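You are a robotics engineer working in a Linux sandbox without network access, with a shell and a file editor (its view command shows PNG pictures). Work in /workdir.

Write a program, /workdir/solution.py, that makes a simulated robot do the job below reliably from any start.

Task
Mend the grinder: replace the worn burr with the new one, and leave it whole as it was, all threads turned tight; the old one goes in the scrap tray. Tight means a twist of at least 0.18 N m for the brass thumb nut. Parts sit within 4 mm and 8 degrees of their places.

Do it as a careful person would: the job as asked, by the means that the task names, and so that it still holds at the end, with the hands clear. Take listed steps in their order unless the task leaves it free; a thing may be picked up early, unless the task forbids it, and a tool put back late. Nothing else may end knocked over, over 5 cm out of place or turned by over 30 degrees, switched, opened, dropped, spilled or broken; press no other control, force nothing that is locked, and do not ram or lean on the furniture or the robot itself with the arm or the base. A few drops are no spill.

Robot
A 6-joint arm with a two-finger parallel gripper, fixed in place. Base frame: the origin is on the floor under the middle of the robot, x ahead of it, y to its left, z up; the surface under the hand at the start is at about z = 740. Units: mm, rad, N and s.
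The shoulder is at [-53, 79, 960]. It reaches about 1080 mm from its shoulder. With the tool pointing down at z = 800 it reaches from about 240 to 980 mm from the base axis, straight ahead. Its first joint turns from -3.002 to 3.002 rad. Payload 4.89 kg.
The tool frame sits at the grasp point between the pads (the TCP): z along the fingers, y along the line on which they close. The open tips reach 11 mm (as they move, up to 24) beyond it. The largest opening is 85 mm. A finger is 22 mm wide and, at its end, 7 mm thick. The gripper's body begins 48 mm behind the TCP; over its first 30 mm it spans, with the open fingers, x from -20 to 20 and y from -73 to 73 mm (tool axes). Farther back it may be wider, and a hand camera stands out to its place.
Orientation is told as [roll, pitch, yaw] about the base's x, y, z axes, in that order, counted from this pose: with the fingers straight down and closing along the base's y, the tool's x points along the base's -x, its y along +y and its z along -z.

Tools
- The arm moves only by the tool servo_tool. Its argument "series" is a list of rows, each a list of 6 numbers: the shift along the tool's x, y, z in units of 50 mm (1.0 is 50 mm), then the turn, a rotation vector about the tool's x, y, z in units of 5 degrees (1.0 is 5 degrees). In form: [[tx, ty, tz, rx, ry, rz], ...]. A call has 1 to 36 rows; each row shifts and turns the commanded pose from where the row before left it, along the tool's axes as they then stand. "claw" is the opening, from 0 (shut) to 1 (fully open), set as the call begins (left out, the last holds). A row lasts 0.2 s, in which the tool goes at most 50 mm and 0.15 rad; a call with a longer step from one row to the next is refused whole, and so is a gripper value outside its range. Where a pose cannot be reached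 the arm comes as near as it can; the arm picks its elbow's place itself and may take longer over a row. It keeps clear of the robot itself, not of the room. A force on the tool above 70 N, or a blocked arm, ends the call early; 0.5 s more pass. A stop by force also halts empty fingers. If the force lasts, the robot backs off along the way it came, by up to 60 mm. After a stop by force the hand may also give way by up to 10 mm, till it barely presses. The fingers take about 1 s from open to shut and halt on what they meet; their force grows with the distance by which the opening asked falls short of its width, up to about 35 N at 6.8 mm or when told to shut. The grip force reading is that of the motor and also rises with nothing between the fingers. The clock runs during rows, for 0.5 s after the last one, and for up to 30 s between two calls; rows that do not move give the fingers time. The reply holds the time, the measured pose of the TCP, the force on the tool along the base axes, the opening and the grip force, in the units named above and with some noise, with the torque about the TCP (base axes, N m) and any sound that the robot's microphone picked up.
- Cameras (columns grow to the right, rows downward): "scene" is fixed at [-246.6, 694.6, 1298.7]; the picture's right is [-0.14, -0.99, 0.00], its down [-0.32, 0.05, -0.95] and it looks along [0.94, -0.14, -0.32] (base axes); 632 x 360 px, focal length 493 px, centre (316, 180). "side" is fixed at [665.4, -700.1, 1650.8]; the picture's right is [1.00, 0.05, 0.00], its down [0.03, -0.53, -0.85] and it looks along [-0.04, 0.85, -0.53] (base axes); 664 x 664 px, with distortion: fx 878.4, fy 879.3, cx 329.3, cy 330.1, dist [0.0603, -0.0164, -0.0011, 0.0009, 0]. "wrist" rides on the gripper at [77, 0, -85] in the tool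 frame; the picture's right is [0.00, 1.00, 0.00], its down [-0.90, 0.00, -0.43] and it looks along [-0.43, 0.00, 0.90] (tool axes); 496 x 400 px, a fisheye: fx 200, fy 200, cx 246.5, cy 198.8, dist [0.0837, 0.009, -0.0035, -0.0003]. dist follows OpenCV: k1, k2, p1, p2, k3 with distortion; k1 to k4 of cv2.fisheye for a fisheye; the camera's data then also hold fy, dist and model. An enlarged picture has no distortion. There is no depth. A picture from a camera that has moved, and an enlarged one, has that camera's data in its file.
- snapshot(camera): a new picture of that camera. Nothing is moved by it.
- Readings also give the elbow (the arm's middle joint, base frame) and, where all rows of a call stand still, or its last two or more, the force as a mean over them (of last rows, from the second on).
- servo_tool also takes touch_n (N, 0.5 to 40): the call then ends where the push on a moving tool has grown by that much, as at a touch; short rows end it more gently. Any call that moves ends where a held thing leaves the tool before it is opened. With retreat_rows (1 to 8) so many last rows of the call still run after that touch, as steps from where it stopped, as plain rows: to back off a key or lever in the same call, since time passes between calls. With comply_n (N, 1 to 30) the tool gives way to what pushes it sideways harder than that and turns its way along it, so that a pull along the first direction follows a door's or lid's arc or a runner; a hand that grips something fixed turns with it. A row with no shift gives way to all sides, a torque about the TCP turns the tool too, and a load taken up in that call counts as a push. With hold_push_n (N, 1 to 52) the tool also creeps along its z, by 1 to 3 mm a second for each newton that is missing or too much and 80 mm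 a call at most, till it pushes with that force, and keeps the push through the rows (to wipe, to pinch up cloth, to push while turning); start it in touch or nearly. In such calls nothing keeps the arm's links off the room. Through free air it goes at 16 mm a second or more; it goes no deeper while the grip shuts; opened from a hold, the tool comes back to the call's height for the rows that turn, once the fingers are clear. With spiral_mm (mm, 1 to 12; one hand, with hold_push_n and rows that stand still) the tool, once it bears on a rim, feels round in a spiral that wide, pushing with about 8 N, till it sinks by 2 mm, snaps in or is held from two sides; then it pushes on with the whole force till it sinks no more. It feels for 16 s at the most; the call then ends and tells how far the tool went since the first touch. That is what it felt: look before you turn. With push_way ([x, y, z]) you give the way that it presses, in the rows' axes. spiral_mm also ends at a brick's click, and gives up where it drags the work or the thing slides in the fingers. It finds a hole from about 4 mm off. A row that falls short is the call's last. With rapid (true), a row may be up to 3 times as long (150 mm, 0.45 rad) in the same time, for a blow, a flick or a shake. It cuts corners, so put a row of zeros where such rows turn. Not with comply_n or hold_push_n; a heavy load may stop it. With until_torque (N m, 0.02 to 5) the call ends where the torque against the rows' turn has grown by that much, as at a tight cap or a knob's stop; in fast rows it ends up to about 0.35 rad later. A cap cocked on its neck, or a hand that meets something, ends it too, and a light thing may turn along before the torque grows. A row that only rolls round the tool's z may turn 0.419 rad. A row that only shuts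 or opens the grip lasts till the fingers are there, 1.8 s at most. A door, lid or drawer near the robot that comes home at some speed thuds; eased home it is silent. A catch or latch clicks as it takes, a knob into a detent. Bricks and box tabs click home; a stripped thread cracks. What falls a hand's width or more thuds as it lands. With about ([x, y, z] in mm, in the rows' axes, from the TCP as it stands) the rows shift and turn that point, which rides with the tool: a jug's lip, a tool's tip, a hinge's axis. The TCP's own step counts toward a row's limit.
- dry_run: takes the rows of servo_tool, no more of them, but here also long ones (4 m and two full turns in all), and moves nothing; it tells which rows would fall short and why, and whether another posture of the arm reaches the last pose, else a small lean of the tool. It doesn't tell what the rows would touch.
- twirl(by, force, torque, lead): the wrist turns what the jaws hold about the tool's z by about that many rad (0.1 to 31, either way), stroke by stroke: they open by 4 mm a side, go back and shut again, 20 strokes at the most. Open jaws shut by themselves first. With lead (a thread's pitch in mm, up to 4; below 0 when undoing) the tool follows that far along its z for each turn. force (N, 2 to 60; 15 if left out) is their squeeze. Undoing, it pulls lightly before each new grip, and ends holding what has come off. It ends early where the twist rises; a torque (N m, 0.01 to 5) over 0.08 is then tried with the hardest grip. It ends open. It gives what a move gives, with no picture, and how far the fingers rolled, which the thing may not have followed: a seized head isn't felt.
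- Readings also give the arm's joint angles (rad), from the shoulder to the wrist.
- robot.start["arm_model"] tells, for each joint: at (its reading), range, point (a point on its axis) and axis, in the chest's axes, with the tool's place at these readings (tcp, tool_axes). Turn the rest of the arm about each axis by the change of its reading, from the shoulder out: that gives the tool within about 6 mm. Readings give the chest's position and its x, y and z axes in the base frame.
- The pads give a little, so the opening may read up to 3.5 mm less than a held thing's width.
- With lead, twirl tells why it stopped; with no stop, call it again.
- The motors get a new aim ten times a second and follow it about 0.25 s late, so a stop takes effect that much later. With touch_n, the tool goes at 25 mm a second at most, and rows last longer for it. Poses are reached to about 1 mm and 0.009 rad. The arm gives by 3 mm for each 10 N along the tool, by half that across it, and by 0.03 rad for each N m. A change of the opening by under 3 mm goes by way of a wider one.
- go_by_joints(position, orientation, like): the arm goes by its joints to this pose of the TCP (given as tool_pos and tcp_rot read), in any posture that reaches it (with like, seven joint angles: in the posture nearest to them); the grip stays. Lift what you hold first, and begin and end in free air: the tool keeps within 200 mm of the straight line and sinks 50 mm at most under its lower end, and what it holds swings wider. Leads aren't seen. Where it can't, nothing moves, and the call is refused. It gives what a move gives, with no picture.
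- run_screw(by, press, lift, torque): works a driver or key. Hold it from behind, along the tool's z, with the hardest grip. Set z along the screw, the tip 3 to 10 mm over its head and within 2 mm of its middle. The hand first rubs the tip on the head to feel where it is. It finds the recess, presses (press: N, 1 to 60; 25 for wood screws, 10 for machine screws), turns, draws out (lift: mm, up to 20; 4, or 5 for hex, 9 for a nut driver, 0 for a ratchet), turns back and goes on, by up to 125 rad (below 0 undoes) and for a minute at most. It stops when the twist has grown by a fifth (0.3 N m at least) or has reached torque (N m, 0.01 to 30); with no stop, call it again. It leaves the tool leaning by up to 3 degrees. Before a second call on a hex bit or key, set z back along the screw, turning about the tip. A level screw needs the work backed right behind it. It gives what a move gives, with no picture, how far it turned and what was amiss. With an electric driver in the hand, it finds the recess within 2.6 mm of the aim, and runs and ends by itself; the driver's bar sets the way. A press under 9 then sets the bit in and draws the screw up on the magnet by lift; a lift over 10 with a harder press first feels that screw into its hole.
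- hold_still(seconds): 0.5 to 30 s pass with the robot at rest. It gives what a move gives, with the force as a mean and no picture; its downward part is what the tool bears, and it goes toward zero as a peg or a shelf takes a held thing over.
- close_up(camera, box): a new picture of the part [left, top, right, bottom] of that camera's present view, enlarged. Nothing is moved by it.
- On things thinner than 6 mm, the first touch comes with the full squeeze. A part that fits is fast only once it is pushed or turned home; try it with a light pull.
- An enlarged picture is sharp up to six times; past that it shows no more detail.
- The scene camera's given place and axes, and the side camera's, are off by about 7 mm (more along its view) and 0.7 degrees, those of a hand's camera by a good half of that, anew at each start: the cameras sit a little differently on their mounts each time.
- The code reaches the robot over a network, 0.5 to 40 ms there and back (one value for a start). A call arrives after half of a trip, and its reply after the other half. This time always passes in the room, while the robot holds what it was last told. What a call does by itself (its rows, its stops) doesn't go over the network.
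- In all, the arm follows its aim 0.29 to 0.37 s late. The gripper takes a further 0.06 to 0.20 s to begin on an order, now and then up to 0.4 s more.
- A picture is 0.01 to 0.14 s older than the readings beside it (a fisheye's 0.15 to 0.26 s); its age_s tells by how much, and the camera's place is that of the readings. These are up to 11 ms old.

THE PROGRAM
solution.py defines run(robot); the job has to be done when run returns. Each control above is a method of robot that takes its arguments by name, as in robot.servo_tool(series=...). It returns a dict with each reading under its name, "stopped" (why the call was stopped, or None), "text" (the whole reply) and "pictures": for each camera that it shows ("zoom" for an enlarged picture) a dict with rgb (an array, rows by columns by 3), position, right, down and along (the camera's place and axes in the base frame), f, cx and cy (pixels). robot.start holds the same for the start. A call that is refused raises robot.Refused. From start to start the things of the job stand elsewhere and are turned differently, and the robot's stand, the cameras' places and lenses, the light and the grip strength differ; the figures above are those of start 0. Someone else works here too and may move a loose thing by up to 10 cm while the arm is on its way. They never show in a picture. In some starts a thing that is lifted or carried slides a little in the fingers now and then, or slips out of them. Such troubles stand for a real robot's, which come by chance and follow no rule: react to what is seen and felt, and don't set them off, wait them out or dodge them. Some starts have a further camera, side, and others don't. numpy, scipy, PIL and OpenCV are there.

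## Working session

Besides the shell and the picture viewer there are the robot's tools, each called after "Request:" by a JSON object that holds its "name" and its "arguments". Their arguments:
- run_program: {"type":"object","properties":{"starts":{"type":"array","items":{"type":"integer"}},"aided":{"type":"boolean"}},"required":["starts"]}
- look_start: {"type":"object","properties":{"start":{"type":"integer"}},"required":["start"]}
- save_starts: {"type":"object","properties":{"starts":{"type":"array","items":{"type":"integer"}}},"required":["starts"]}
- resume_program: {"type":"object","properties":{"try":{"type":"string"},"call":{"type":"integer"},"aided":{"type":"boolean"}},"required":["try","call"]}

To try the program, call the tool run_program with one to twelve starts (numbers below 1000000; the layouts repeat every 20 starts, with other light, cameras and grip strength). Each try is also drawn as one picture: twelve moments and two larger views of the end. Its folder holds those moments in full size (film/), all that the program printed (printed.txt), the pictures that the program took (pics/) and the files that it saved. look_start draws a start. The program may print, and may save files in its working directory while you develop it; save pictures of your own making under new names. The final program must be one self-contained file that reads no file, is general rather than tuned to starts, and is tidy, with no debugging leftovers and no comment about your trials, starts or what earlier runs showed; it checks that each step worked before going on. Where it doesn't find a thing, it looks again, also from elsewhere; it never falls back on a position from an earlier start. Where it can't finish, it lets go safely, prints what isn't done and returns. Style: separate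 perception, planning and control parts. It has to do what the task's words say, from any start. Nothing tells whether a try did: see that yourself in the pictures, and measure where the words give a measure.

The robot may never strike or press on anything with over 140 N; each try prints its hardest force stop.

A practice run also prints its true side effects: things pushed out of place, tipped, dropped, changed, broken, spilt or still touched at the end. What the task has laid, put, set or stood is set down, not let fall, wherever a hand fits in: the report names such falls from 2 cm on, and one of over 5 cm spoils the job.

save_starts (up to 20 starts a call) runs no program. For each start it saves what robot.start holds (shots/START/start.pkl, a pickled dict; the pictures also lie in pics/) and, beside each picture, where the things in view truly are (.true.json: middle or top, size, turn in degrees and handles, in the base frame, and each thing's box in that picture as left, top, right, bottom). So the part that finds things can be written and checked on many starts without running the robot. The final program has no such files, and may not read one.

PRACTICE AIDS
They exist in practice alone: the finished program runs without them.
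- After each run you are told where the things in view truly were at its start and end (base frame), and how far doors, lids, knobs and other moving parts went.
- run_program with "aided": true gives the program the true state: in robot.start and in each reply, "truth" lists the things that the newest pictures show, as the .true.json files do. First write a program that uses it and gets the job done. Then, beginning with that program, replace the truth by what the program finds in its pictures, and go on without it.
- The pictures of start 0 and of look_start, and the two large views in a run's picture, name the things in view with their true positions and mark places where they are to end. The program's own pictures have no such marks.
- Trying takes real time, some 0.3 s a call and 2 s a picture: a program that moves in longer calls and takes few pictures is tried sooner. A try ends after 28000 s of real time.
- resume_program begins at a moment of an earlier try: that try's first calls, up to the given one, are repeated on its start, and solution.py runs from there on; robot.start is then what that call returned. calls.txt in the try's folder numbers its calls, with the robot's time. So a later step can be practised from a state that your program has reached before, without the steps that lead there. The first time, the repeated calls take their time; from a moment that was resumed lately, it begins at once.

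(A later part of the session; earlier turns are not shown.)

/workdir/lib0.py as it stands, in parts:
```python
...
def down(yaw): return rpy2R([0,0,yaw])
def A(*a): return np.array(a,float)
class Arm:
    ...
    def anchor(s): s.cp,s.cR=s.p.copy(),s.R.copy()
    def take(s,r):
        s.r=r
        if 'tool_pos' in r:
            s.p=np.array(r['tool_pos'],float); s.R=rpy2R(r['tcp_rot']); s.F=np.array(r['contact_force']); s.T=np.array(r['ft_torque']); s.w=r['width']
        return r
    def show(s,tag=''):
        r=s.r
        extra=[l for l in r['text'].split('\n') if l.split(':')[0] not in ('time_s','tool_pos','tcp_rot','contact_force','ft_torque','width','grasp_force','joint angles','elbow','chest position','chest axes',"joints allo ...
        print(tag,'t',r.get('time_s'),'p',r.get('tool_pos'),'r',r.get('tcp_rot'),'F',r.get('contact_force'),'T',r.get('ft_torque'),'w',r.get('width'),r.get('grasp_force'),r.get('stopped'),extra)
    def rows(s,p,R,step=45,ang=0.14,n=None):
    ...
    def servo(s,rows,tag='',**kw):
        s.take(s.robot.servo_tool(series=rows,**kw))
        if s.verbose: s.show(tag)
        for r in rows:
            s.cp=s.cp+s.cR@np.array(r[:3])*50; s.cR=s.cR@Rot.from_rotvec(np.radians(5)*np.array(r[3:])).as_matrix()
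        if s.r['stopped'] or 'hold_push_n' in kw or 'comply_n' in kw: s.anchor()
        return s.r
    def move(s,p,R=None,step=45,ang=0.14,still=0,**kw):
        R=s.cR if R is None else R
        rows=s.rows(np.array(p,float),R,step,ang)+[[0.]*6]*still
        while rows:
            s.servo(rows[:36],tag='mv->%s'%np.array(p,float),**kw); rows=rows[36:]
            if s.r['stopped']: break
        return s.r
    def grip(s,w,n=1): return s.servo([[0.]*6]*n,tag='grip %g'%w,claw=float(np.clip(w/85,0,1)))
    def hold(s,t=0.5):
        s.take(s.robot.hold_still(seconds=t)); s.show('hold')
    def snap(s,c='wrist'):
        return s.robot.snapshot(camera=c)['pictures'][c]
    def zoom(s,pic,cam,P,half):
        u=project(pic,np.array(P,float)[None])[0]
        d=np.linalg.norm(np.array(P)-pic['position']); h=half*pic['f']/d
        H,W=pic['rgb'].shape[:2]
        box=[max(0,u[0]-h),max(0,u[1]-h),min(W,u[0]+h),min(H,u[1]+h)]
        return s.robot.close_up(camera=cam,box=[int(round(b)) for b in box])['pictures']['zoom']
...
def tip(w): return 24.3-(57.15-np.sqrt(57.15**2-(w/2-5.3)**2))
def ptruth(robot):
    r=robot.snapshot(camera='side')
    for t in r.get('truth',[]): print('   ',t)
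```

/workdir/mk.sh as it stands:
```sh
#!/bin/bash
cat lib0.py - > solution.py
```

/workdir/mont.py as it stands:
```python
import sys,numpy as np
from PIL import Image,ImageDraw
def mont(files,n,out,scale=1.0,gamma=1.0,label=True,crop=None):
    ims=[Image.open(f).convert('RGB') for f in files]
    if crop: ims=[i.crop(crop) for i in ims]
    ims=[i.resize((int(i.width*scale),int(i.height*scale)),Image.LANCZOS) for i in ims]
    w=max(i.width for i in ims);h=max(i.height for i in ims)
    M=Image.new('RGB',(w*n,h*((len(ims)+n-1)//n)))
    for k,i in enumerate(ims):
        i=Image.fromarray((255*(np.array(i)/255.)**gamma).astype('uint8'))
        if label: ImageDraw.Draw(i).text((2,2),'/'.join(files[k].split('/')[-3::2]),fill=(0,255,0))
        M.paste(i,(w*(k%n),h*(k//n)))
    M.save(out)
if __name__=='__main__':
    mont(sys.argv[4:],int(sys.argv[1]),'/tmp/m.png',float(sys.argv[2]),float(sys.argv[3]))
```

Request:
{"name": "run_program", "arguments": {"starts": [1], "aided": true}}

```text
start 1: the program ran to its end; ended at 33 s after 27 calls; force stops 0; side effects: mill hopper is still touched; picture: runs/005_start1/film.png
truly, at the start (base frame, mm): new burr middle [403.0, 489.0, 752.0], turned -35.0 degrees; ring carrier middle [583.0, 421.0, 874.0], turned -45.0 degrees; hopper gasket middle [583.0, 421.0, 874.0], turned -45.0 degrees; grinder hopper middle [583.0, 421.0, 922.0], turned -45.0 degrees; grinder lid middle [583.0, 421.0, 972.0], turned -45.0 degrees; scrap tray top [838.0, 251.0, 744.0], turned -45.0 degrees
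truly, at the end (base frame, mm): new burr middle [403.0, 489.0, 752.0], turned -35.0 degrees; bean auger middle [583.0, 421.0, 885.0], turned -45.0 degrees; ring carrier middle [583.0, 421.0, 874.0], turned -45.0 degrees; hopper gasket middle [583.0, 421.0, 874.0], turned -45.0 degrees; grinder hopper middle [583.0, 420.0, 972.0], turned -44.0 degrees; grinder lid middle [612.0, 209.0, 754.0], turned -49.0 degrees; brass thumb nut middle [583.0, 421.0, 898.0], turned -45.0 degrees; scrap tray top [838.0, 251.0, 744.0], turned -45.0 degrees; coffee grinder middle [563.0, 400.0, 821.0], turned -45.0 degrees; scrap tray middle [838.0, 251.0, 754.0], turned -45.0 degrees
7 p [617.1, 385.9, 971.1] r [0.002, 0.001, 0.787] F [-0.2, 0.6, 0.1] T [0.0, -0.02, -0.04] w 25.6 0.1 None []
grip 0 t 24.9 p [617.2, 386.0, 971.3] r [0.002, 0.001, 0.787] F [0.9, 0.5, -0.1] T [-0.03, -0.01, -0.02] w 4.3 27.8 None ['mean force: [0.04, -0.04, 0.5]']
hold t 25.9 p [617.2, 386.0, 971.3] r [0.002, 0.001, 0.787] F [0.1, -0.6, 0.4] T [0.04, -0.02, -0.03] w 4.3 27.9 None ['mean force: [0.54, 0.34, 0.85]']
mv->[617.59 386.51 975.  ] t 28.1 p [618.0, 386.5, 975.4] r [0.0, 0.002, 0.787] F [0.0, -0.9, -1.0] T [-0.05, -0.05, -0.02] w 4.3 27.5 None ['mean force: [-0.23, -0.02, -0.83]']
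mv->[617.59 386.51 990.  ] t 30.9 p [617.2, 386.2, 990.8] r [0.0, 0.002, 0.787] F [0.3, 0.1, -1.1] T [-0.04, 0.0, 0.0] w 4.3 28.1 None ['mean force: [-0.06, 0.01, -0.72]']
mv->[ 617.59  386.51 1020.  ] t 33.3 p [617.4, 386.0, 1021.1] r [0.0, 0.002, 0.787] F [-0.2, -0.6, -1.0] T [-0.07, -0.06, 0.01] w 4.3 27.7 None ['mean force: [0.08, -0.12, -1.07]']
    {'name': 'new burr', 'centre': [403.0, 489.0, 752.0], 'size': [36.0, 34.0, 24.0], 'yaw': -35.0, 'tilt': 0, 'foot_top_z': [740.0, 764.0]}
    {'name': 'bean auger', 'centre': [583.0, 421.0, 885.0], 'size': [23.0, 23.0, 12.0], 'yaw': -45.0, 'tilt': 0, 'foot_top_z': [879.0, 891.0]}
    {'name': 'ring carrier', 'centre': [583.0, 421.0, 874.0], 'size': [100.0, 90.0, 35.0], 'yaw': -45.0, 'tilt': 0, 'foot_top_z': [857.0, 892.0]}
    {'name': 'hopper gasket', 'centre': [583.0, 421.0, 874.0], 'size': [56.0, 55.0, 11.0], 'yaw': -45.0, 'tilt': 0, 'foot_top_z': [869.0, 880.0]}
    {'name': 'grinder hopper', 'centre': [583.0, 420.0, 972.0], 'size': [100.0, 98.0, 85.0], 'yaw': -44.0, 'tilt': 0, 'foot_top_z': [929.0, 1015.0]}
    {'name': 'grinder lid', 'centre': [612.0, 209.0, 754.0], 'size': [102.0, 102.0, 28.0], 'yaw': -49.0, 'tilt': 0, 'foot_top_z': [740.0, 768.0]}
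    {'name': 'brass thumb nut', 'centre': [583.0, 421.0, 898.0], 'size': [28.0, 28.0, 15.0], 'yaw': -45.0, 'tilt': 0, 'foot_top_z': [891.0, 906.0]}
    {'name': 'worn burr', 'centre': [583.0, 421.0, 867.0], 'size': [36.0, 34.0, 24.0], 'yaw': -45.0, 'tilt': 0, 'foot_top_z': [855.0, 879.0]}
    {'name': 'scrap tray', 'top': [838.0, 251.0, 744.0], 'size': [124.0, 94.0], 'yaw': -45.0}
    {'name': 'coffee grinder', 'centre': [563.0, 400.0, 821.0], 'size': [112.0, 171.0, 161.0], 'yaw': -45.0, 'tilt': 0, 'foot_top_z': [740.0, 901.0]}
    {'name': 'scrap tray', 'centre': [838.0, 251.0, 754.0], 'size': [130.0, 100.0, 28.0], 'yaw': -45.0, 'tilt': 0, 'foot_top_z': [740.0, 768.0]}
```

```bash
cd /workdir; d=$(ls -d runs/* | tail -1); head -n 26 $d/printed.txt; python3 mont.py 2 1 0.65 $(ls $d/pics/*.png | grep -v 000_ | grep -v -e side -e scene | tail -4)
```

```text
mv->[ 583.3  420.8 1040. ] t 2.4 p [582.8, 421.5, 1042.2] r [0.003, 0.004, 0.785] F [0.0, -0.4, -0.3] T [-0.02, 0.04, 0.0] w 42.7 0.0 None []
mv->[583.3 420.8 995. ] t 4.0 p [583.2, 420.9, 995.5] r [0.0, 0.0, 0.787] F [1.0, -0.4, 0.4] T [0.0, 0.01, 0.03] w 42.7 0.0 None []
grip 0 t 5.4 p [583.2, 420.8, 995.6] r [0.0, 0.0, 0.787] F [-0.6, -0.4, -0.1] T [0.01, -0.01, -0.01] w 23.2 30.3 None ['mean force: [0.0, -0.13, 0.04]']
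hold t 6.4 p [583.2, 420.8, 995.6] r [0.0, 0.0, 0.787] F [0.2, -0.1, -0.5] T [-0.03, 0.03, -0.02] w 23.2 30.9 None ['mean force: [0.1, -0.15, 0.32]']
mv->[ 583.3  420.8 1010. ] t 8.8 p [583.8, 419.8, 1009.2] r [0.0, 0.0, 0.787] F [0.4, -0.3, -2.4] T [0.0, -0.02, -0.03] w 23.2 30.8 None ['mean force: [0.25, 0.2, -0.23]']
mv->[ 583.3  420.8 1050. ] t 9.6 p [584.2, 421.1, 1049.6] r [0.0, 0.0, 0.787] F [0.0, 0.2, -0.7] T [-0.01, 0.02, 0.02] w 23.2 31.5 None []
mv->[ 611.58  208.67 1050.  ] t 11.2 p [609.9, 208.0, 1050.9] r [0.0, -0.002, 0.785] F [0.6, 0.0, -0.3] T [0.0, 0.0, 0.02] w 23.2 30.6 None []
mv->[611.58 208.67 790.  ] t 13.0 p [612.4, 208.1, 790.4] r [0.0, -0.001, 0.787] F [0.4, 0.5, -0.6] T [0.03, 0.02, -0.02] w 23.2 30.8 None []
mv->[611.58 208.67 765.  ] t 15.4 p [612.3, 209.1, 776.0] r [0.0, 0.0, 0.787] F [0.0, 0.3, 0.3] T [0.0, 0.0, 0.0] w 23.2 31.1 stopped in row 9: the force on the tool changed by as much as was asked; the commanded pose now lies on the row's line, as far along as the tool got ["stopped in row 9: the force on the tool changed by as much as was asked; the commanded pose now lies on the row's line, as far along as the tool got"]
grip 45 t 16.6 p [612.3, 209.2, 776.0] r [0.0, 0.0, 0.787] F [0.1, -0.9, 0.5] T [-0.02, 0.02, -0.05] w 45.4 0.2 None ['mean force: [0.0, 0.04, 0.02]']
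mv->[ 611.58  208.67 1050.  ] t 18.6 p [610.7, 206.8, 1050.1] r [0.0, -0.001, 0.787] F [0.3, -0.6, 0.0] T [-0.04, 0.01, 0.01] w 45.4 0.1 None []
mv->[ 583.3  420.8 1040. ] t 20.2 p [581.8, 420.8, 1037.8] r [-0.002, 0.002, 0.786] F [0.0, 0.0, -0.5] T [0.02, 0.02, -0.05] w 85.0 0.1 None []
    {'name': 'new burr', 'centre': [403.0, 489.0, 752.0], 'size': [36.0, 34.0, 24.0], 'yaw': -35.0, 'tilt': 0, 'foot_top_z': [740.0, 764.0]}
    {'name': 'bean auger', 'centre': [583.0, 421.0, 885.0], 'size': [23.0, 23.0, 12.0], 'yaw': -45.0, 'tilt': 0, 'foot_top_z': [879.0, 891.0]}
    {'name': 'ring carrier', 'centre': [583.0, 421.0, 874.0], 'size': [100.0, 90.0, 35.0], 'yaw': -45.0, 'tilt': 0, 'foot_top_z': [857.0, 892.0]}
    {'name': 'hopper gasket', 'centre': [583.0, 421.0, 874.0], 'size': [56.0, 55.0, 11.0], 'yaw': -45.0, 'tilt': 0, 'foot_top_z': [869.0, 880.0]}
    {'name': 'grinder hopper', 'centre': [583.0, 421.0, 922.0], 'size': [100.0, 98.0, 85.0], 'yaw': -45.0, 'tilt': 0, 'foot_top_z': [880.0, 965.0]}
    {'name': 'grinder lid', 'centre': [612.0, 209.0, 754.0], 'size': [102.0, 102.0, 28.0], 'yaw': -49.0, 'tilt': 0, 'foot_top_z': [740.0, 768.0]}
    {'name': 'brass thumb nut', 'centre': [583.0, 421.0, 898.0], 'size': [28.0, 28.0, 15.0], 'yaw': -45.0, 'tilt': 0, 'foot_top_z': [891.0, 906.0]}
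    {'name': 'worn burr', 'centre': [583.0, 421.0, 867.0], 'size': [36.0, 34.0, 24.0], 'yaw': -45.0, 'tilt': 0, 'foot_top_z': [855.0, 879.0]}
    {'name': 'scrap tray', 'top': [838.0, 251.0, 744.0], 'size': [124.0, 94.0], 'yaw': -45.0}
    {'name': 'coffee grinder', 'centre': [563.0, 400.0, 821.0], 'size': [112.0, 171.0, 161.0], 'yaw': -45.0, 'tilt': 0, 'foot_top_z': [740.0, 901.0]}
    {'name': 'scrap tray', 'centre': [838.0, 251.0, 754.0], 'size': [130.0, 100.0, 28.0], 'yaw': -45.0, 'tilt': 0, 'foot_top_z': [740.0, 768.0]}
    {'name': 'grinder leaflet', 'centre': [552.0, 792.0, 873.0], 'size': [420.0, 193.0, 265.0], 'yaw': -27.0, 'tilt': 0, 'foot_top_z': [740.0, 1005.0]}
mv->[ 617.59  386.51 1010.  ] t 21.3 p [618.0, 384.8, 1008.3] r [0.003, 0.001, 0.787] F [0.4, -0.4, -0.2] T [0.03, 0.04, -0.01] w 26.8 0.5 None []
mv->[617.59 386.51 970.  ] t 23.7 p [617.1, 385.9, 971.1] r [0.002, 0.001, 0.787] F [-0.2, 0.6, 0.1] T [0.0, -0.02, -0.04] w 25.6 0.1 None []
```

View /tmp/m.png

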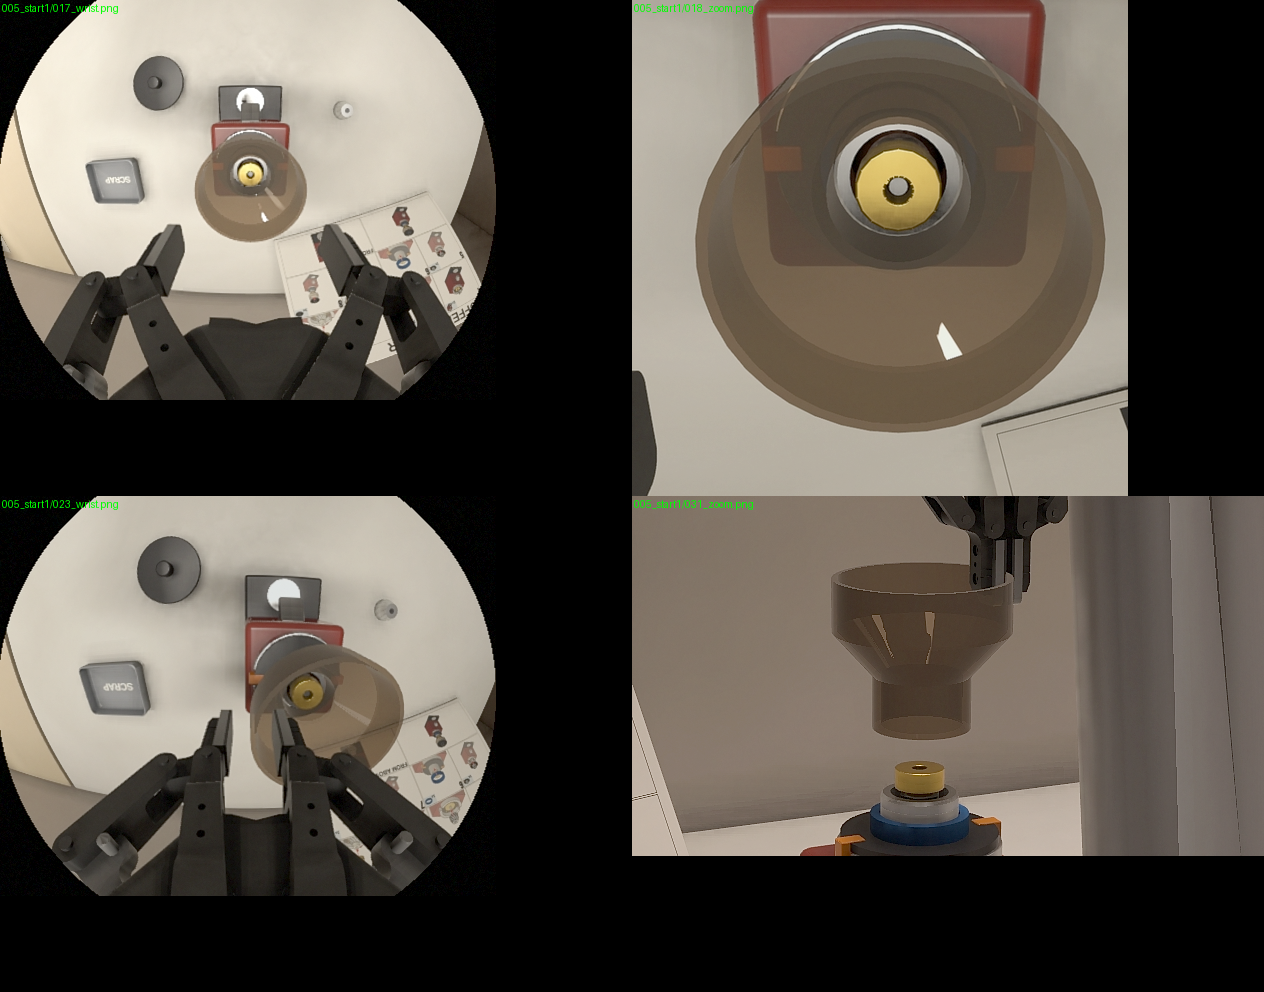

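```bash
cd /workdir; sed -i "s/r.get('stopped'),extra)/[e[:150] for e in extra])/" lib0.py; python3 - <<'E'
s=open('/workdir/lib0.py').read()
s=s.replace("""def ptruth(robot):
    r=robot.snapshot(camera='side')
    for t in r.get('truth',[]): print('   ',t)""","""def ptruth(robot,cam='side'):
    r=robot.snapshot(camera=cam)
    print('TRUTH',[(t['name'],t.get('centre'),t.get('yaw'),t.get('tilt')) for t in r.get('truth',[]) if t['name'] not in ('scrap tray','grinder leaflet')])
G=A(583.3,420.8,0); ex=A(.7071,-.7071,0); ey=A(.7071,.7071,0); Z=A(0,0,1); YAW=np.radians(45)""")
open('/workdir/lib0.py','w').write(s)
E
./mk.sh <<'E'
def run(robot):
    a=Arm(robot); R=down(YAW)
    H=G+ex*170+ey*0+ex*20
    a.move(H+ex*48.5+1020*Z,R)
    a.move(H+ex*48.5+850*Z)
    a.move(H+ex*48.5+820*Z,step=2,touch_n=3)
    a.grip(26)
    a.move(H+ex*48.5+1000*Z)
    a.move(G+960*Z,claw=0.75)
    w=a.snap(); a.zoom(w,'wrist',G+880*Z,60)
    a.move(G+(882+tip(44))*Z,step=5,touch_n=5)
    a.grip(0); a.hold()
    a.move(a.cp+5*Z,step=1,still=3)
    a.move(a.cp+15*Z,step=2,still=3)
    a.move(a.cp+45*Z,step=5,still=3)
    s=a.snap('scene'); a.zoom(s,'scene',G+910*Z,70)
    w=a.snap()
    C=G-ex*0-ey*220
    a.move(C+a.cp[2]*Z)
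    a.move(C+800*Z)
    a.move(C+770*Z,step=2,touch_n=3)
    a.grip(65)
    a.move(C+850*Z)
    w=a.snap(); a.zoom(w,'wrist',C+760*Z,60)
    a.move(C+960*Z)
    a.move(G+960*Z,claw=0.6)
    w=a.snap(); a.zoom(w,'wrist',G+880*Z,50)
    s=a.snap('scene'); a.zoom(s,'scene',G+880*Z,50)
    ptruth(robot)
E
```

```text
(no output)
```

Request:
{"name": "resume_program", "arguments": {"try": "005_start1", "call": 24, "aided": true}}

```text
start 1: the program ran to its end; ended at 73 s after 31 calls; force stops 0; side effects: none; picture: runs/006_start1/film.png
truly, at the start (base frame, mm): new burr middle [403.0, 489.0, 752.0], turned -35.0 degrees; ring carrier middle [583.0, 421.0, 874.0], turned -45.0 degrees; hopper gasket middle [583.0, 421.0, 874.0], turned -45.0 degrees; grinder hopper middle [583.0, 421.0, 922.0], turned -45.0 degrees; grinder lid middle [583.0, 421.0, 972.0], turned -45.0 degrees; scrap tray top [838.0, 251.0, 744.0], turned -45.0 degrees
truly, at the end (base frame, mm): new burr middle [403.0, 489.0, 752.0], turned -35.0 degrees; bean auger middle [583.0, 421.0, 885.0], turned -45.0 degrees; ring carrier middle [426.0, 265.0, 757.0], turned -45.0 degrees; hopper gasket middle [426.0, 265.0, 757.0], turned -45.0 degrees; grinder hopper middle [720.0, 286.0, 782.0], turned -44.0 degrees; grinder lid middle [612.0, 209.0, 754.0], turned -49.0 degrees; brass thumb nut middle [583.0, 421.0, 898.0], turned -45.0 degrees; worn burr middle [583.0, 421.0, 867.0], turned -45.0 degrees; scrap tray top [838.0, 251.0, 744.0], turned -45.0 degrees; coffee grinder middle [563.0, 400.0, 821.0], turned -45.0 degrees; scrap tray middle [838.0, 251.0, 754.0], turned -45.0 degrees; grinder leaflet middle [552.0, 792.0, 873.0], turned -27.0 degrees
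003, 0.787] F [0.5, -0.2, 0.7] T [0.02, -0.02, 0.0] w 64.0 0.0 []
grip 0 t 53.0 p [584.5, 420.9, 903.9] r [-0.005, -0.004, 0.787] F [-0.6, -0.4, 1.5] T [0.09, 0.02, 0.07] w 44.0 29.8 ['mean force: [-0.16, 0.03, 0.32]']
hold t 54.0 p [584.5, 420.9, 903.9] r [-0.005, -0.004, 0.787] F [-0.3, -0.2, 0.4] T [-0.02, 0.02, 0.02] w 44.0 30.6 ['mean force: [-0.47, -0.2, -0.07]']
mv->[583.3  420.8  908.81] t 56.2 p [584.0, 420.8, 907.9] r [-0.005, -0.004, 0.787] F [0.3, 0.3, -2.4] T [0.01, 0.07, -0.01] w 44.0 30.3 ['mean force: [-0.2, -0.07, -1.76]']
mv->[583.3  420.8  923.81] t 59.0 p [583.6, 420.5, 924.2] r [-0.005, -0.004, 0.787] F [0.5, -1.2, -2.2] T [-0.01, 0.0, 0.0] w 44.0 30.5 ['mean force: [0.17, -0.14, -1.66]']
mv->[583.3  420.8  968.81] t 62.0 p [583.0, 421.6, 969.5] r [-0.005, -0.004, 0.787] F [-0.3, -0.7, -1.4] T [0.02, 0.03, -0.01] w 44.0 30.3 ['mean force: [0.04, -0.12, -1.64]']
mv->[427.74 265.24 968.81] t 63.6 p [427.6, 264.9, 968.6] r [-0.005, -0.004, 0.787] F [-0.9, -0.1, -1.0] T [0.03, 0.01, 0.01] w 44.0 30.5 []
mv->[427.74 265.24 800.  ] t 65.1 p [429.4, 266.8, 799.6] r [-0.005, -0.004, 0.787] F [0.2, -0.7, -2.3] T [-0.02, 0.02, -0.03] w 44.0 30.6 []
mv->[427.74 265.24 770.  ] t 67.6 p [426.4, 265.5, 786.8] r [-0.005, -0.004, 0.787] F [0.4, 0.3, 0.7] T [0.06, 0.02, -0.01] w 44.0 30.5 ["stopped in row 10: the force on the tool changed by as much as was asked; the commanded pose now lies on the row's line, as far along as the tool got"]
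grip 65 t 68.8 p [426.4, 265.5, 786.8] r [-0.005, -0.004, 0.787] F [-0.1, -0.1, -0.5] T [-0.03, 0.0, 0.0] w 65.5 0.1 ['mean force: [0.04, -0.24, -0.04]']
mv->[427.74 265.24 850.  ] t 69.8 p [428.7, 265.6, 848.7] r [-0.007, -0.005, 0.787] F [1.0, -0.2, 0.3] T [0.0, -0.02, -0.01] w 65.5 0.0 []
mv->[427.74 265.24 960.  ] t 71.0 p [430.3, 265.6, 957.1] r [-0.005, -0.004, 0.787] F [-0.3, -0.9, -1.0] T [-0.03, 0.01, 0.0] w 65.5 0.1 []
mv->[583.3 420.8 960. ] t 72.6 p [585.3, 420.4, 958.5] r [-0.007, 0.0, 0.787] F [-0.1, -0.8, 0.1] T [-0.01, -0.01, 0.04] w 51.3 0.2 []
TRUTH [('new burr', [403.0, 489.0, 752.0], -35.0, 0), ('bean auger', [583.0, 421.0, 885.0], -45.0, 0), ('ring carrier', [426.0, 265.0, 757.0], -45.0, 0), ('hopper gasket', [426.0, 265.0, 757.0], -45.0, 0), ('grinder hopper', [720.0, 286.0, 782.0], -44.0, 0), ('grinder lid', [612.0, 209.0, 754.0], -49.0, 0), ('brass thumb nut', [583.0, 421.0, 898.0], -45.0, 0), ('worn burr', [583.0, 421.0, 867.0], -45.0, 0), ('coffee grinder', [563.0, 400.0, 821.0], -45.0, 0)]
```

```bash
cd /workdir; d=$(ls -d runs/* | tail -1); echo $d; head -n 12 $d/printed.txt; tail -n 4 runs/005_start1/calls.txt; python3 mont.py 3 1 0.65 $(ls $d/pics/*zoom.png| tail -5)
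```

```text
runs/006_start1
mv->[ 751.94  252.16 1020.  ] t 37.5 p [749.8, 252.9, 1021.4] r [-0.007, -0.004, 0.787] F [-0.1, 0.2, -0.1] T [-0.03, -0.02, -0.02] w 4.5 28.1 []
mv->[751.94 252.16 850.  ] t 38.9 p [752.1, 252.0, 851.2] r [-0.007, -0.005, 0.787] F [0.1, -0.2, -0.8] T [-0.02, -0.06, 0.02] w 4.5 28.0 []
mv->[751.94 252.16 820.  ] t 41.9 p [753.3, 252.4, 830.9] r [-0.005, -0.002, 0.787] F [-0.4, 0.1, 0.3] T [-0.02, 0.0, 0.03] w 4.5 27.5 ["stopped in row 12: the force on the tool changed by as much as was asked; the commanded pose now lies on the row's line, as far along as the tool got"]
grip 26 t 43.1 p [753.3, 252.4, 831.0] r [-0.005, -0.002, 0.787] F [0.8, 0.0, -0.5] T [-0.01, 0.03, -0.02] w 25.8 0.1 ['mean force: [-0.22, 0.0, 0.18]']
mv->[ 751.94  252.16 1000.  ] t 44.5 p [749.8, 251.9, 998.7] r [-0.007, -0.003, 0.787] F [0.9, 0.2, 0.3] T [-0.02, 0.01, -0.01] w 25.8 0.0 []
mv->[583.3 420.8 960. ] t 47.1 p [584.7, 419.9, 961.3] r [-0.007, -0.003, 0.787] F [-0.4, -0.2, -0.6] T [0.03, 0.03, 0.0] w 64.0 0.0 []
mv->[583.3  420.8  903.81] t 51.0 p [584.6, 420.8, 903.8] r [-0.007, -0.003, 0.787] F [0.5, -0.2, 0.7] T [0.02, -0.02, 0.0] w 64.0 0.0 []
grip 0 t 53.0 p [584.5, 420.9, 903.9] r [-0.005, -0.004, 0.787] F [-0.6, -0.4, 1.5] T [0.09, 0.02, 0.07] w 44.0 29.8 ['mean force: [-0.16, 0.03, 0.32]']
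hold t 54.0 p [584.5, 420.9, 903.9] r [-0.005, -0.004, 0.787] F [-0.3, -0.2, 0.4] T [-0.02, 0.02, 0.02] w 44.0 30.6 ['mean force: [-0.47, -0.2, -0.07]']
mv->[583.3  420.8  908.81] t 56.2 p [584.0, 420.8, 907.9] r [-0.005, -0.004, 0.787] F [0.3, 0.3, -2.4] T [0.01, 0.07, -0.01] w 44.0 30.3 ['mean force: [-0.2, -0.07, -1.76]']
mv->[583.3  420.8  923.81] t 59.0 p [583.6, 420.5, 924.2] r [-0.005, -0.004, 0.787] F [0.5, -1.2, -2.2] T [-0.01, 0.0, 0.0] w 44.0 30.5 ['mean force: [0.17, -0.14, -1.66]']
mv->[583.3  420.8  968.81] t 62.0 p [583.0, 421.6, 969.5] r [-0.005, -0.004, 0.787] F [-0.3, -0.7, -1.4] T [0.02, 0.03, -0.01] w 44.0 30.3 ['mean force: [0.04, -0.12, -1.64]']
24 33.3 s servo_tool
25 33.3 s snapshot
26 33.3 s close_up
27 33.3 s snapshot
```

View /tmp/m.png

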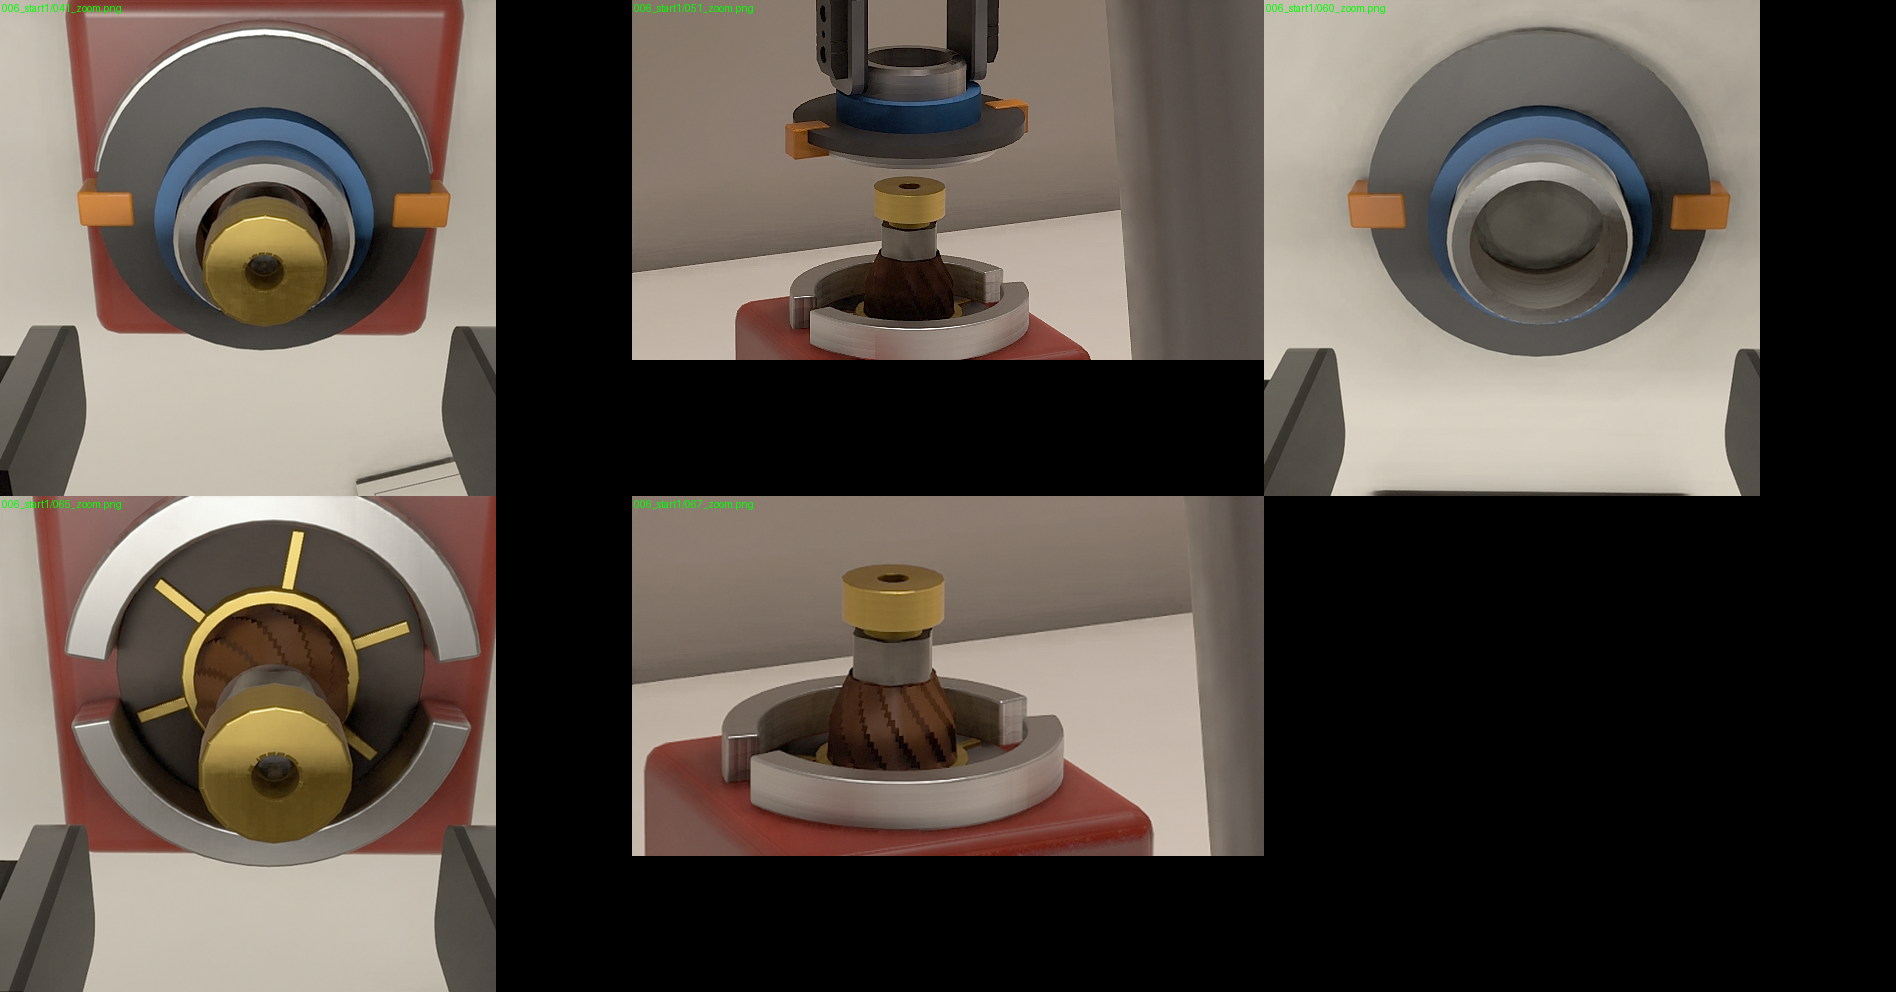

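```bash
cd /workdir; tail -n 6 runs/006_start1/calls.txt; ./mk.sh <<'E'
def run(robot):
    a=Arm(robot); R=down(YAW)
    a.move(G+(895+tip(28))*Z,R,step=5,touch_n=5,claw=0.55)
    a.grip(0); a.hold()
    for i in range(6):
        a.servo([[0,0,0,0,0,-0.4]]*2+[[0]*6]*2,until_torque=0.5)
    a.take(robot.twirl(by=-6.28,force=20,lead=-1.0)); a.show('twirl')
    print(a.r['text'])
    ptruth(robot)
    s=a.snap('scene'); a.zoom(s,'scene',G+890*Z,40)
E
```

```text
50 72.6 s servo_tool
51 72.6 s snapshot
52 72.6 s close_up
53 72.7 s snapshot
54 72.7 s close_up
55 72.7 s snapshot
```

Request:
{"name": "resume_program", "arguments": {"try": "006_start1", "call": 50, "aided": true}}

```text
start 1: the program ran to its end; ended at 122 s after 13 calls; force stops 0; side effects: none; picture: runs/007_start1/film.png
truly, at the start (base frame, mm): new burr middle [403.0, 489.0, 752.0], turned -35.0 degrees; ring carrier middle [583.0, 421.0, 874.0], turned -45.0 degrees; hopper gasket middle [583.0, 421.0, 874.0], turned -45.0 degrees; grinder hopper middle [583.0, 421.0, 922.0], turned -45.0 degrees; grinder lid middle [583.0, 421.0, 972.0], turned -45.0 degrees; scrap tray top [838.0, 251.0, 744.0], turned -45.0 degrees
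truly, at the end (base frame, mm): new burr middle [403.0, 489.0, 752.0], turned -35.0 degrees; bean auger middle [583.0, 421.0, 885.0], turned -45.0 degrees; ring carrier middle [426.0, 265.0, 757.0], turned -45.0 degrees; hopper gasket middle [426.0, 265.0, 757.0], turned -45.0 degrees; grinder hopper middle [720.0, 286.0, 782.0], turned -44.0 degrees; grinder lid middle [612.0, 209.0, 754.0], turned -49.0 degrees; brass thumb nut middle [583.0, 421.0, 900.0], turned -21.0 degrees; worn burr middle [583.0, 421.0, 867.0], turned -45.0 degrees; scrap tray top [838.0, 251.0, 744.0], turned -45.0 degrees; coffee grinder middle [562.0, 400.0, 821.0], turned -45.0 degrees; scrap tray middle [838.0, 251.0, 754.0], turned -45.0 degrees; grinder leaflet middle [552.0, 792.0, 873.0], turned -27.0 degrees
mv->[583.3  420.8  918.63] t 75.0 p [582.0, 420.9, 919.8] r [0.002, -0.004, 0.787] F [1.0, -0.4, 0.5] T [0.0, 0.01, 0.03] w 46.4 0.1 []
grip 0 t 76.4 p [582.7, 420.2, 920.0] r [0.0, -0.004, 0.78] F [1.2, -3.4, 0.0] T [-0.07, -0.01, 0.02] w 27.8 31.0 ['mean force: [0.64, -1.5, 0.23]']
hold t 77.4 p [582.7, 420.2, 920.0] r [0.0, -0.004, 0.78] F [0.9, -2.2, -0.6] T [-0.01, -0.02, -0.01] w 27.8 31.0 ['mean force: [1.34, -3.02, 0.21]']
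 t 78.8 p [582.8, 420.1, 920.0] r [0.002, -0.002, 0.85] F [2.1, -2.2, 0.1] T [0.06, 0.03, -0.01] w 27.8 30.6 ['mean force: [1.17, -3.37, 0.03]']
 t 80.2 p [582.8, 420.1, 920.0] r [0.003, -0.002, 0.92] F [1.1, -3.5, 1.8] T [0.02, 0.07, -0.06] w 27.8 31.2 ['mean force: [1.08, -3.1, 2.35]']
 t 81.6 p [582.9, 420.1, 920.0] r [0.003, -0.002, 0.991] F [2.1, -3.6, 0.1] T [0.02, 0.02, 0.01] w 27.8 30.9 ['mean force: [1.38, -3.01, -0.2]']
 t 83.0 p [583.0, 420.1, 920.1] r [0.005, 0.002, 1.059] F [1.3, -3.2, 0.1] T [0.04, 0.0, -0.01] w 27.8 31.1 ['mean force: [1.28, -2.85, -0.05]']
 t 84.4 p [583.0, 420.1, 920.1] r [0.003, 0.0, 1.131] F [2.9, -2.4, 0.4] T [-0.01, 0.03, -0.03] w 27.8 30.6 ['mean force: [1.54, -2.92, 0.03]']
 t 85.8 p [583.1, 420.1, 920.1] r [0.004, 0.002, 1.199] F [0.4, -2.0, 2.0] T [0.02, 0.05, -0.05] w 27.8 31.1 ['mean force: [0.7, -2.94, 1.94]']
twirl t 122.3 p [583.4, 420.7, 921.1] r [0.012, 0.0, 1.203] F [0.3, -0.6, 0.1] T [-0.03, -0.02, -0.01] w 41.9 0.0 ['mean force: [-0.21, 0.06, 0.07]', 'fingers rolled: -6.283', 'strokes: 4']
time_s: 122.3
tool_pos: [583.4, 420.7, 921.1]
tcp_rot: [0.012, 0.0, 1.203]
contact_force: [0.3, -0.6, 0.1]
mean force: [-0.21, 0.06, 0.07]
ft_torque: [-0.03, -0.02, -0.01]
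width: 41.9
grasp_force: 0.0
joint angles: [0.473, 0.504, 0.0, 1.51, 2.005, 1.562, -0.73]
elbow: [245.2, 99.0, 1331.4]
chest position: [0.1, 0.0, 960.1]
chest axes: [[1.0, 0.0, 0.0], [0.0, 1.0, 0.0], [0.0, 0.0, 1.0]]
fingers rolled: -6.283
strokes: 4
TRUTH [('new burr', [403.0, 489.0, 752.0], -35.0, 0), ('bean auger', [583.0, 421.0, 885.0], -45.0, 0), ('ring carrier', [426.0, 265.0, 757.0], -45.0, 0), ('hopper gasket', [426.0, 265.0, 757.0], -45.0, 0), ('grinder hopper', [720.0, 286.0, 782.0], -44.0, 0), ('grinder lid', [612.0, 209.0, 754.0], -49.0, 0), ('brass thumb nut', [583.0, 421.0, 900.0], -21.0, 0), ('worn burr', [583.0, 421.0, 867.0], -45.0, 0), ('coffee grinder', [562.0, 400.0, 821.0], -45.0, 0)]
```

```bash
cd /workdir; tail -n 5 runs/007_start1/calls.txt; ./mk.sh <<'E'
def run(robot):
    a=Arm(robot); R=down(YAW)
    a.take(robot.twirl(by=-31,force=20,lead=-1.25)); a.show('twirl'); a.anchor()
    ptruth(robot)
    s=a.snap('scene'); a.zoom(s,'scene',G+890*Z,40)
    if a.w>33:
        a.take(robot.twirl(by=-31,force=20,lead=-1.25)); a.show('twirl'); a.anchor()
        ptruth(robot)
        s=a.snap('scene'); a.zoom(s,'scene',G+890*Z,40)
    a.move(a.cp+3*Z,step=1,still=3)
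    a.move(a.cp+20*Z,step=3,still=3,touch_n=5)
    s=a.snap('scene'); a.zoom(s,'scene',G+900*Z,35)
    w=a.snap(); a.zoom(w,'wrist',G+905*Z,30)
    ptruth(robot)
E
```

```text
59 85.8 s servo_tool
60 122.3 s twirl
61 122.3 s snapshot
62 122.4 s snapshot
63 122.4 s close_up
```

Request:
{"name": "resume_program", "arguments": {"try": "007_start1", "call": 60, "aided": true}}

```text
start 1: the program ran to its end; ended at 268 s after 15 calls; force stops 0; side effects: none; picture: runs/008_start1/film.png
truly, at the start (base frame, mm): new burr middle [403.0, 489.0, 752.0], turned -35.0 degrees; ring carrier middle [583.0, 421.0, 874.0], turned -45.0 degrees; hopper gasket middle [583.0, 421.0, 874.0], turned -45.0 degrees; grinder hopper middle [583.0, 421.0, 922.0], turned -45.0 degrees; grinder lid middle [583.0, 421.0, 972.0], turned -45.0 degrees; scrap tray top [838.0, 251.0, 744.0], turned -45.0 degrees
truly, at the end (base frame, mm): new burr middle [403.0, 489.0, 752.0], turned -35.0 degrees; bean auger middle [583.0, 421.0, 885.0], turned -45.0 degrees; ring carrier middle [426.0, 265.0, 757.0], turned -45.0 degrees; hopper gasket middle [426.0, 265.0, 757.0], turned -45.0 degrees; grinder hopper middle [720.0, 286.0, 782.0], turned -44.0 degrees; grinder lid middle [612.0, 209.0, 754.0], turned -49.0 degrees; brass thumb nut middle [583.0, 421.0, 906.0], turned -93.0 degrees; worn burr middle [583.0, 421.0, 867.0], turned -45.0 degrees; scrap tray top [838.0, 251.0, 744.0], turned -45.0 degrees; coffee grinder middle [562.0, 400.0, 821.0], turned -45.0 degrees; scrap tray middle [838.0, 251.0, 754.0], turned -45.0 degrees; grinder leaflet middle [552.0, 792.0, 873.0], turned -27.0 degrees
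twirl t 188.0 p [583.9, 420.9, 923.9] r [0.013, -0.014, 3.13] F [0.0, 0.2, 0.8] T [0.03, -0.02, -0.02] w 42.1 0.0 ['mean force: [0.03, 0.13, -0.13]', 'fingers rolled: -14.486', 'strokes: 6']
TRUTH [('new burr', [403.0, 489.0, 752.0], -35.0, 0), ('bean auger', [583.0, 421.0, 885.0], -45.0, 0), ('ring carrier', [426.0, 265.0, 757.0], -45.0, 0), ('hopper gasket', [426.0, 265.0, 757.0], -45.0, 0), ('grinder hopper', [720.0, 286.0, 782.0], -44.0, 0), ('grinder lid', [612.0, 209.0, 754.0], -49.0, 0), ('brass thumb nut', [583.0, 421.0, 903.0], 89.0, 0), ('worn burr', [583.0, 421.0, 867.0], -45.0, 0), ('coffee grinder', [562.0, 400.0, 821.0], -45.0, 0)]
twirl t 263.9 p [583.7, 421.0, 927.4] r [0.016, -0.011, 3.131] F [0.5, 0.1, 0.2] T [-0.02, 0.03, -0.03] w 42.1 0.1 ['mean force: [-0.02, -0.14, 0.08]', 'fingers rolled: -15.708', 'strokes: 6']
TRUTH [('new burr', [403.0, 489.0, 752.0], -35.0, 0), ('bean auger', [583.0, 421.0, 885.0], -45.0, 0), ('ring carrier', [426.0, 265.0, 757.0], -45.0, 0), ('hopper gasket', [426.0, 265.0, 757.0], -45.0, 0), ('grinder hopper', [720.0, 286.0, 782.0], -44.0, 0), ('grinder lid', [612.0, 209.0, 754.0], -49.0, 0), ('brass thumb nut', [583.0, 421.0, 906.0], -93.0, 0), ('worn burr', [583.0, 421.0, 867.0], -45.0, 0), ('coffee grinder', [562.0, 400.0, 821.0], -45.0, 0)]
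mv->[583.7 421.  930.4] t 265.8 p [583.8, 421.1, 930.6] r [0.016, -0.011, 3.131] F [-0.3, -1.9, 0.9] T [-0.02, -0.03, 0.0] w 42.1 0.1 ['mean force: [0.2, 0.25, -0.01]']
mv->[583.7 421.  950.4] t 268.4 p [584.4, 421.5, 950.3] r [0.016, -0.011, 3.131] F [0.2, -0.2, -0.2] T [0.01, 0.02, -0.02] w 42.1 0.1 ['mean force: [0.08, 0.13, 0.39]']
TRUTH [('new burr', [403.0, 489.0, 752.0], -35.0, 0), ('bean auger', [583.0, 421.0, 885.0], -45.0, 0), ('ring carrier', [426.0, 265.0, 757.0], -45.0, 0), ('hopper gasket', [426.0, 265.0, 757.0], -45.0, 0), ('grinder hopper', [720.0, 286.0, 782.0], -44.0, 0), ('grinder lid', [612.0, 209.0, 754.0], -49.0, 0), ('brass thumb nut', [583.0, 421.0, 906.0], -93.0, 0), ('worn burr', [583.0, 421.0, 867.0], -45.0, 0), ('coffee grinder', [562.0, 400.0, 821.0], -45.0, 0)]
```

```bash
cd /workdir; d=$(ls -d runs/* | tail -1); tail -n 12 $d/calls.txt; python3 mont.py 3 1 0.65 $(ls $d/pics/*zoom.png| tail -3)
```

```text
64 188.1 s close_up
65 263.9 s twirl
66 263.9 s snapshot
67 264.0 s snapshot
68 264.0 s close_up
69 265.8 s servo_tool
70 268.4 s servo_tool
71 268.4 s snapshot
72 268.4 s close_up
73 268.4 s snapshot
74 268.5 s close_up
75 268.5 s snapshot
```

View /tmp/m.png

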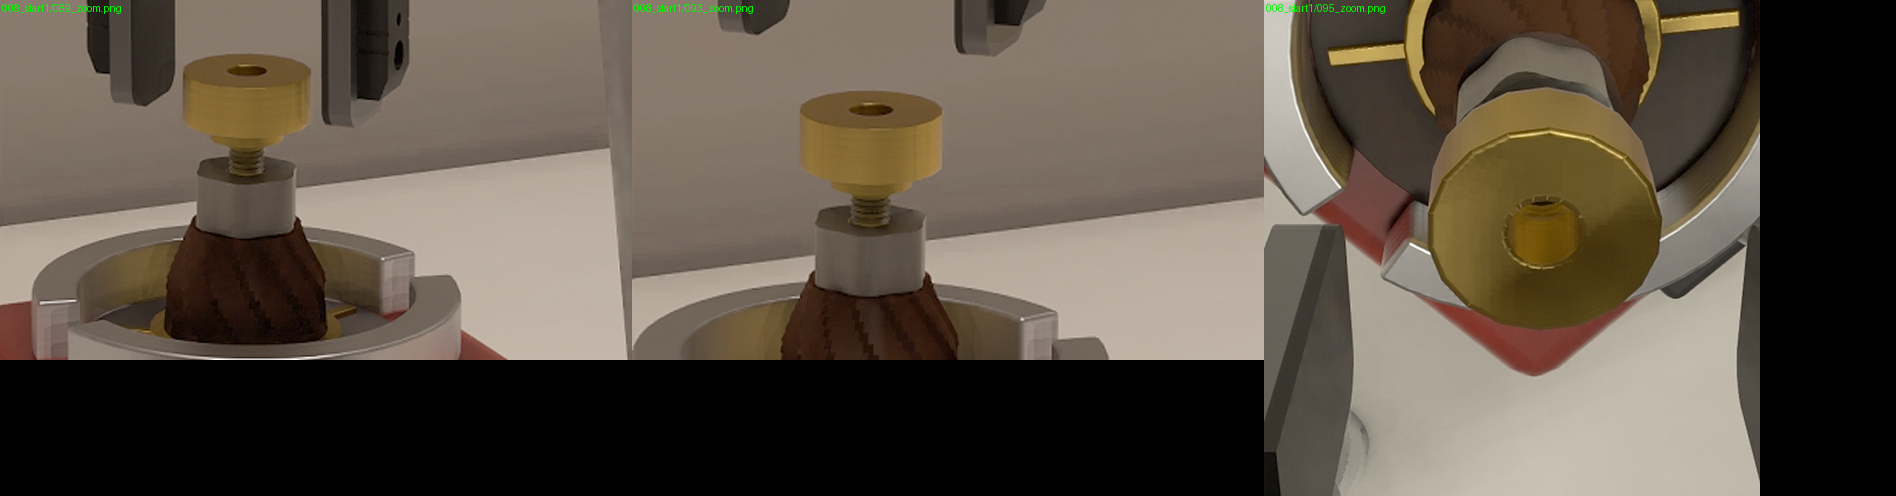

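```bash
cd /workdir; ./mk.sh <<'E'
def run(robot):
    a=Arm(robot); R=down(YAW)
    a.move(G+927.5*Z,down(3.13))
    a.take(robot.twirl(by=-31,force=20,lead=-1.25)); a.show('twirl'); a.anchor()
    ptruth(robot)
    if a.w>33:
        a.take(robot.twirl(by=-31,force=20,lead=-1.25)); a.show('twirl'); a.anchor()
        ptruth(robot)
    a.move(a.cp+20*Z,step=3,still=3,touch_n=5)
    s=a.snap('scene'); a.zoom(s,'scene',G+905*Z,30)
    w=a.snap(); a.zoom(w,'wrist',G+915*Z,30)
    a.move(a.cp+20*Z,R)
    N=G-ex*120-ey*190
    a.move(N+a.cp[2]*Z); a.move(N+785*Z); a.move(N+755*Z,step=2,touch_n=3); a.grip(45)
    a.move(N+810*Z,step=20)
    w=a.snap(); a.zoom(w,'wrist',N+750*Z,25)
    a.move(N+950*Z); a.move(G+940*Z)
    w=a.snap(); a.zoom(w,'wrist',G+890*Z,25)
    ptruth(robot)
E
```

```text
(no output)
```

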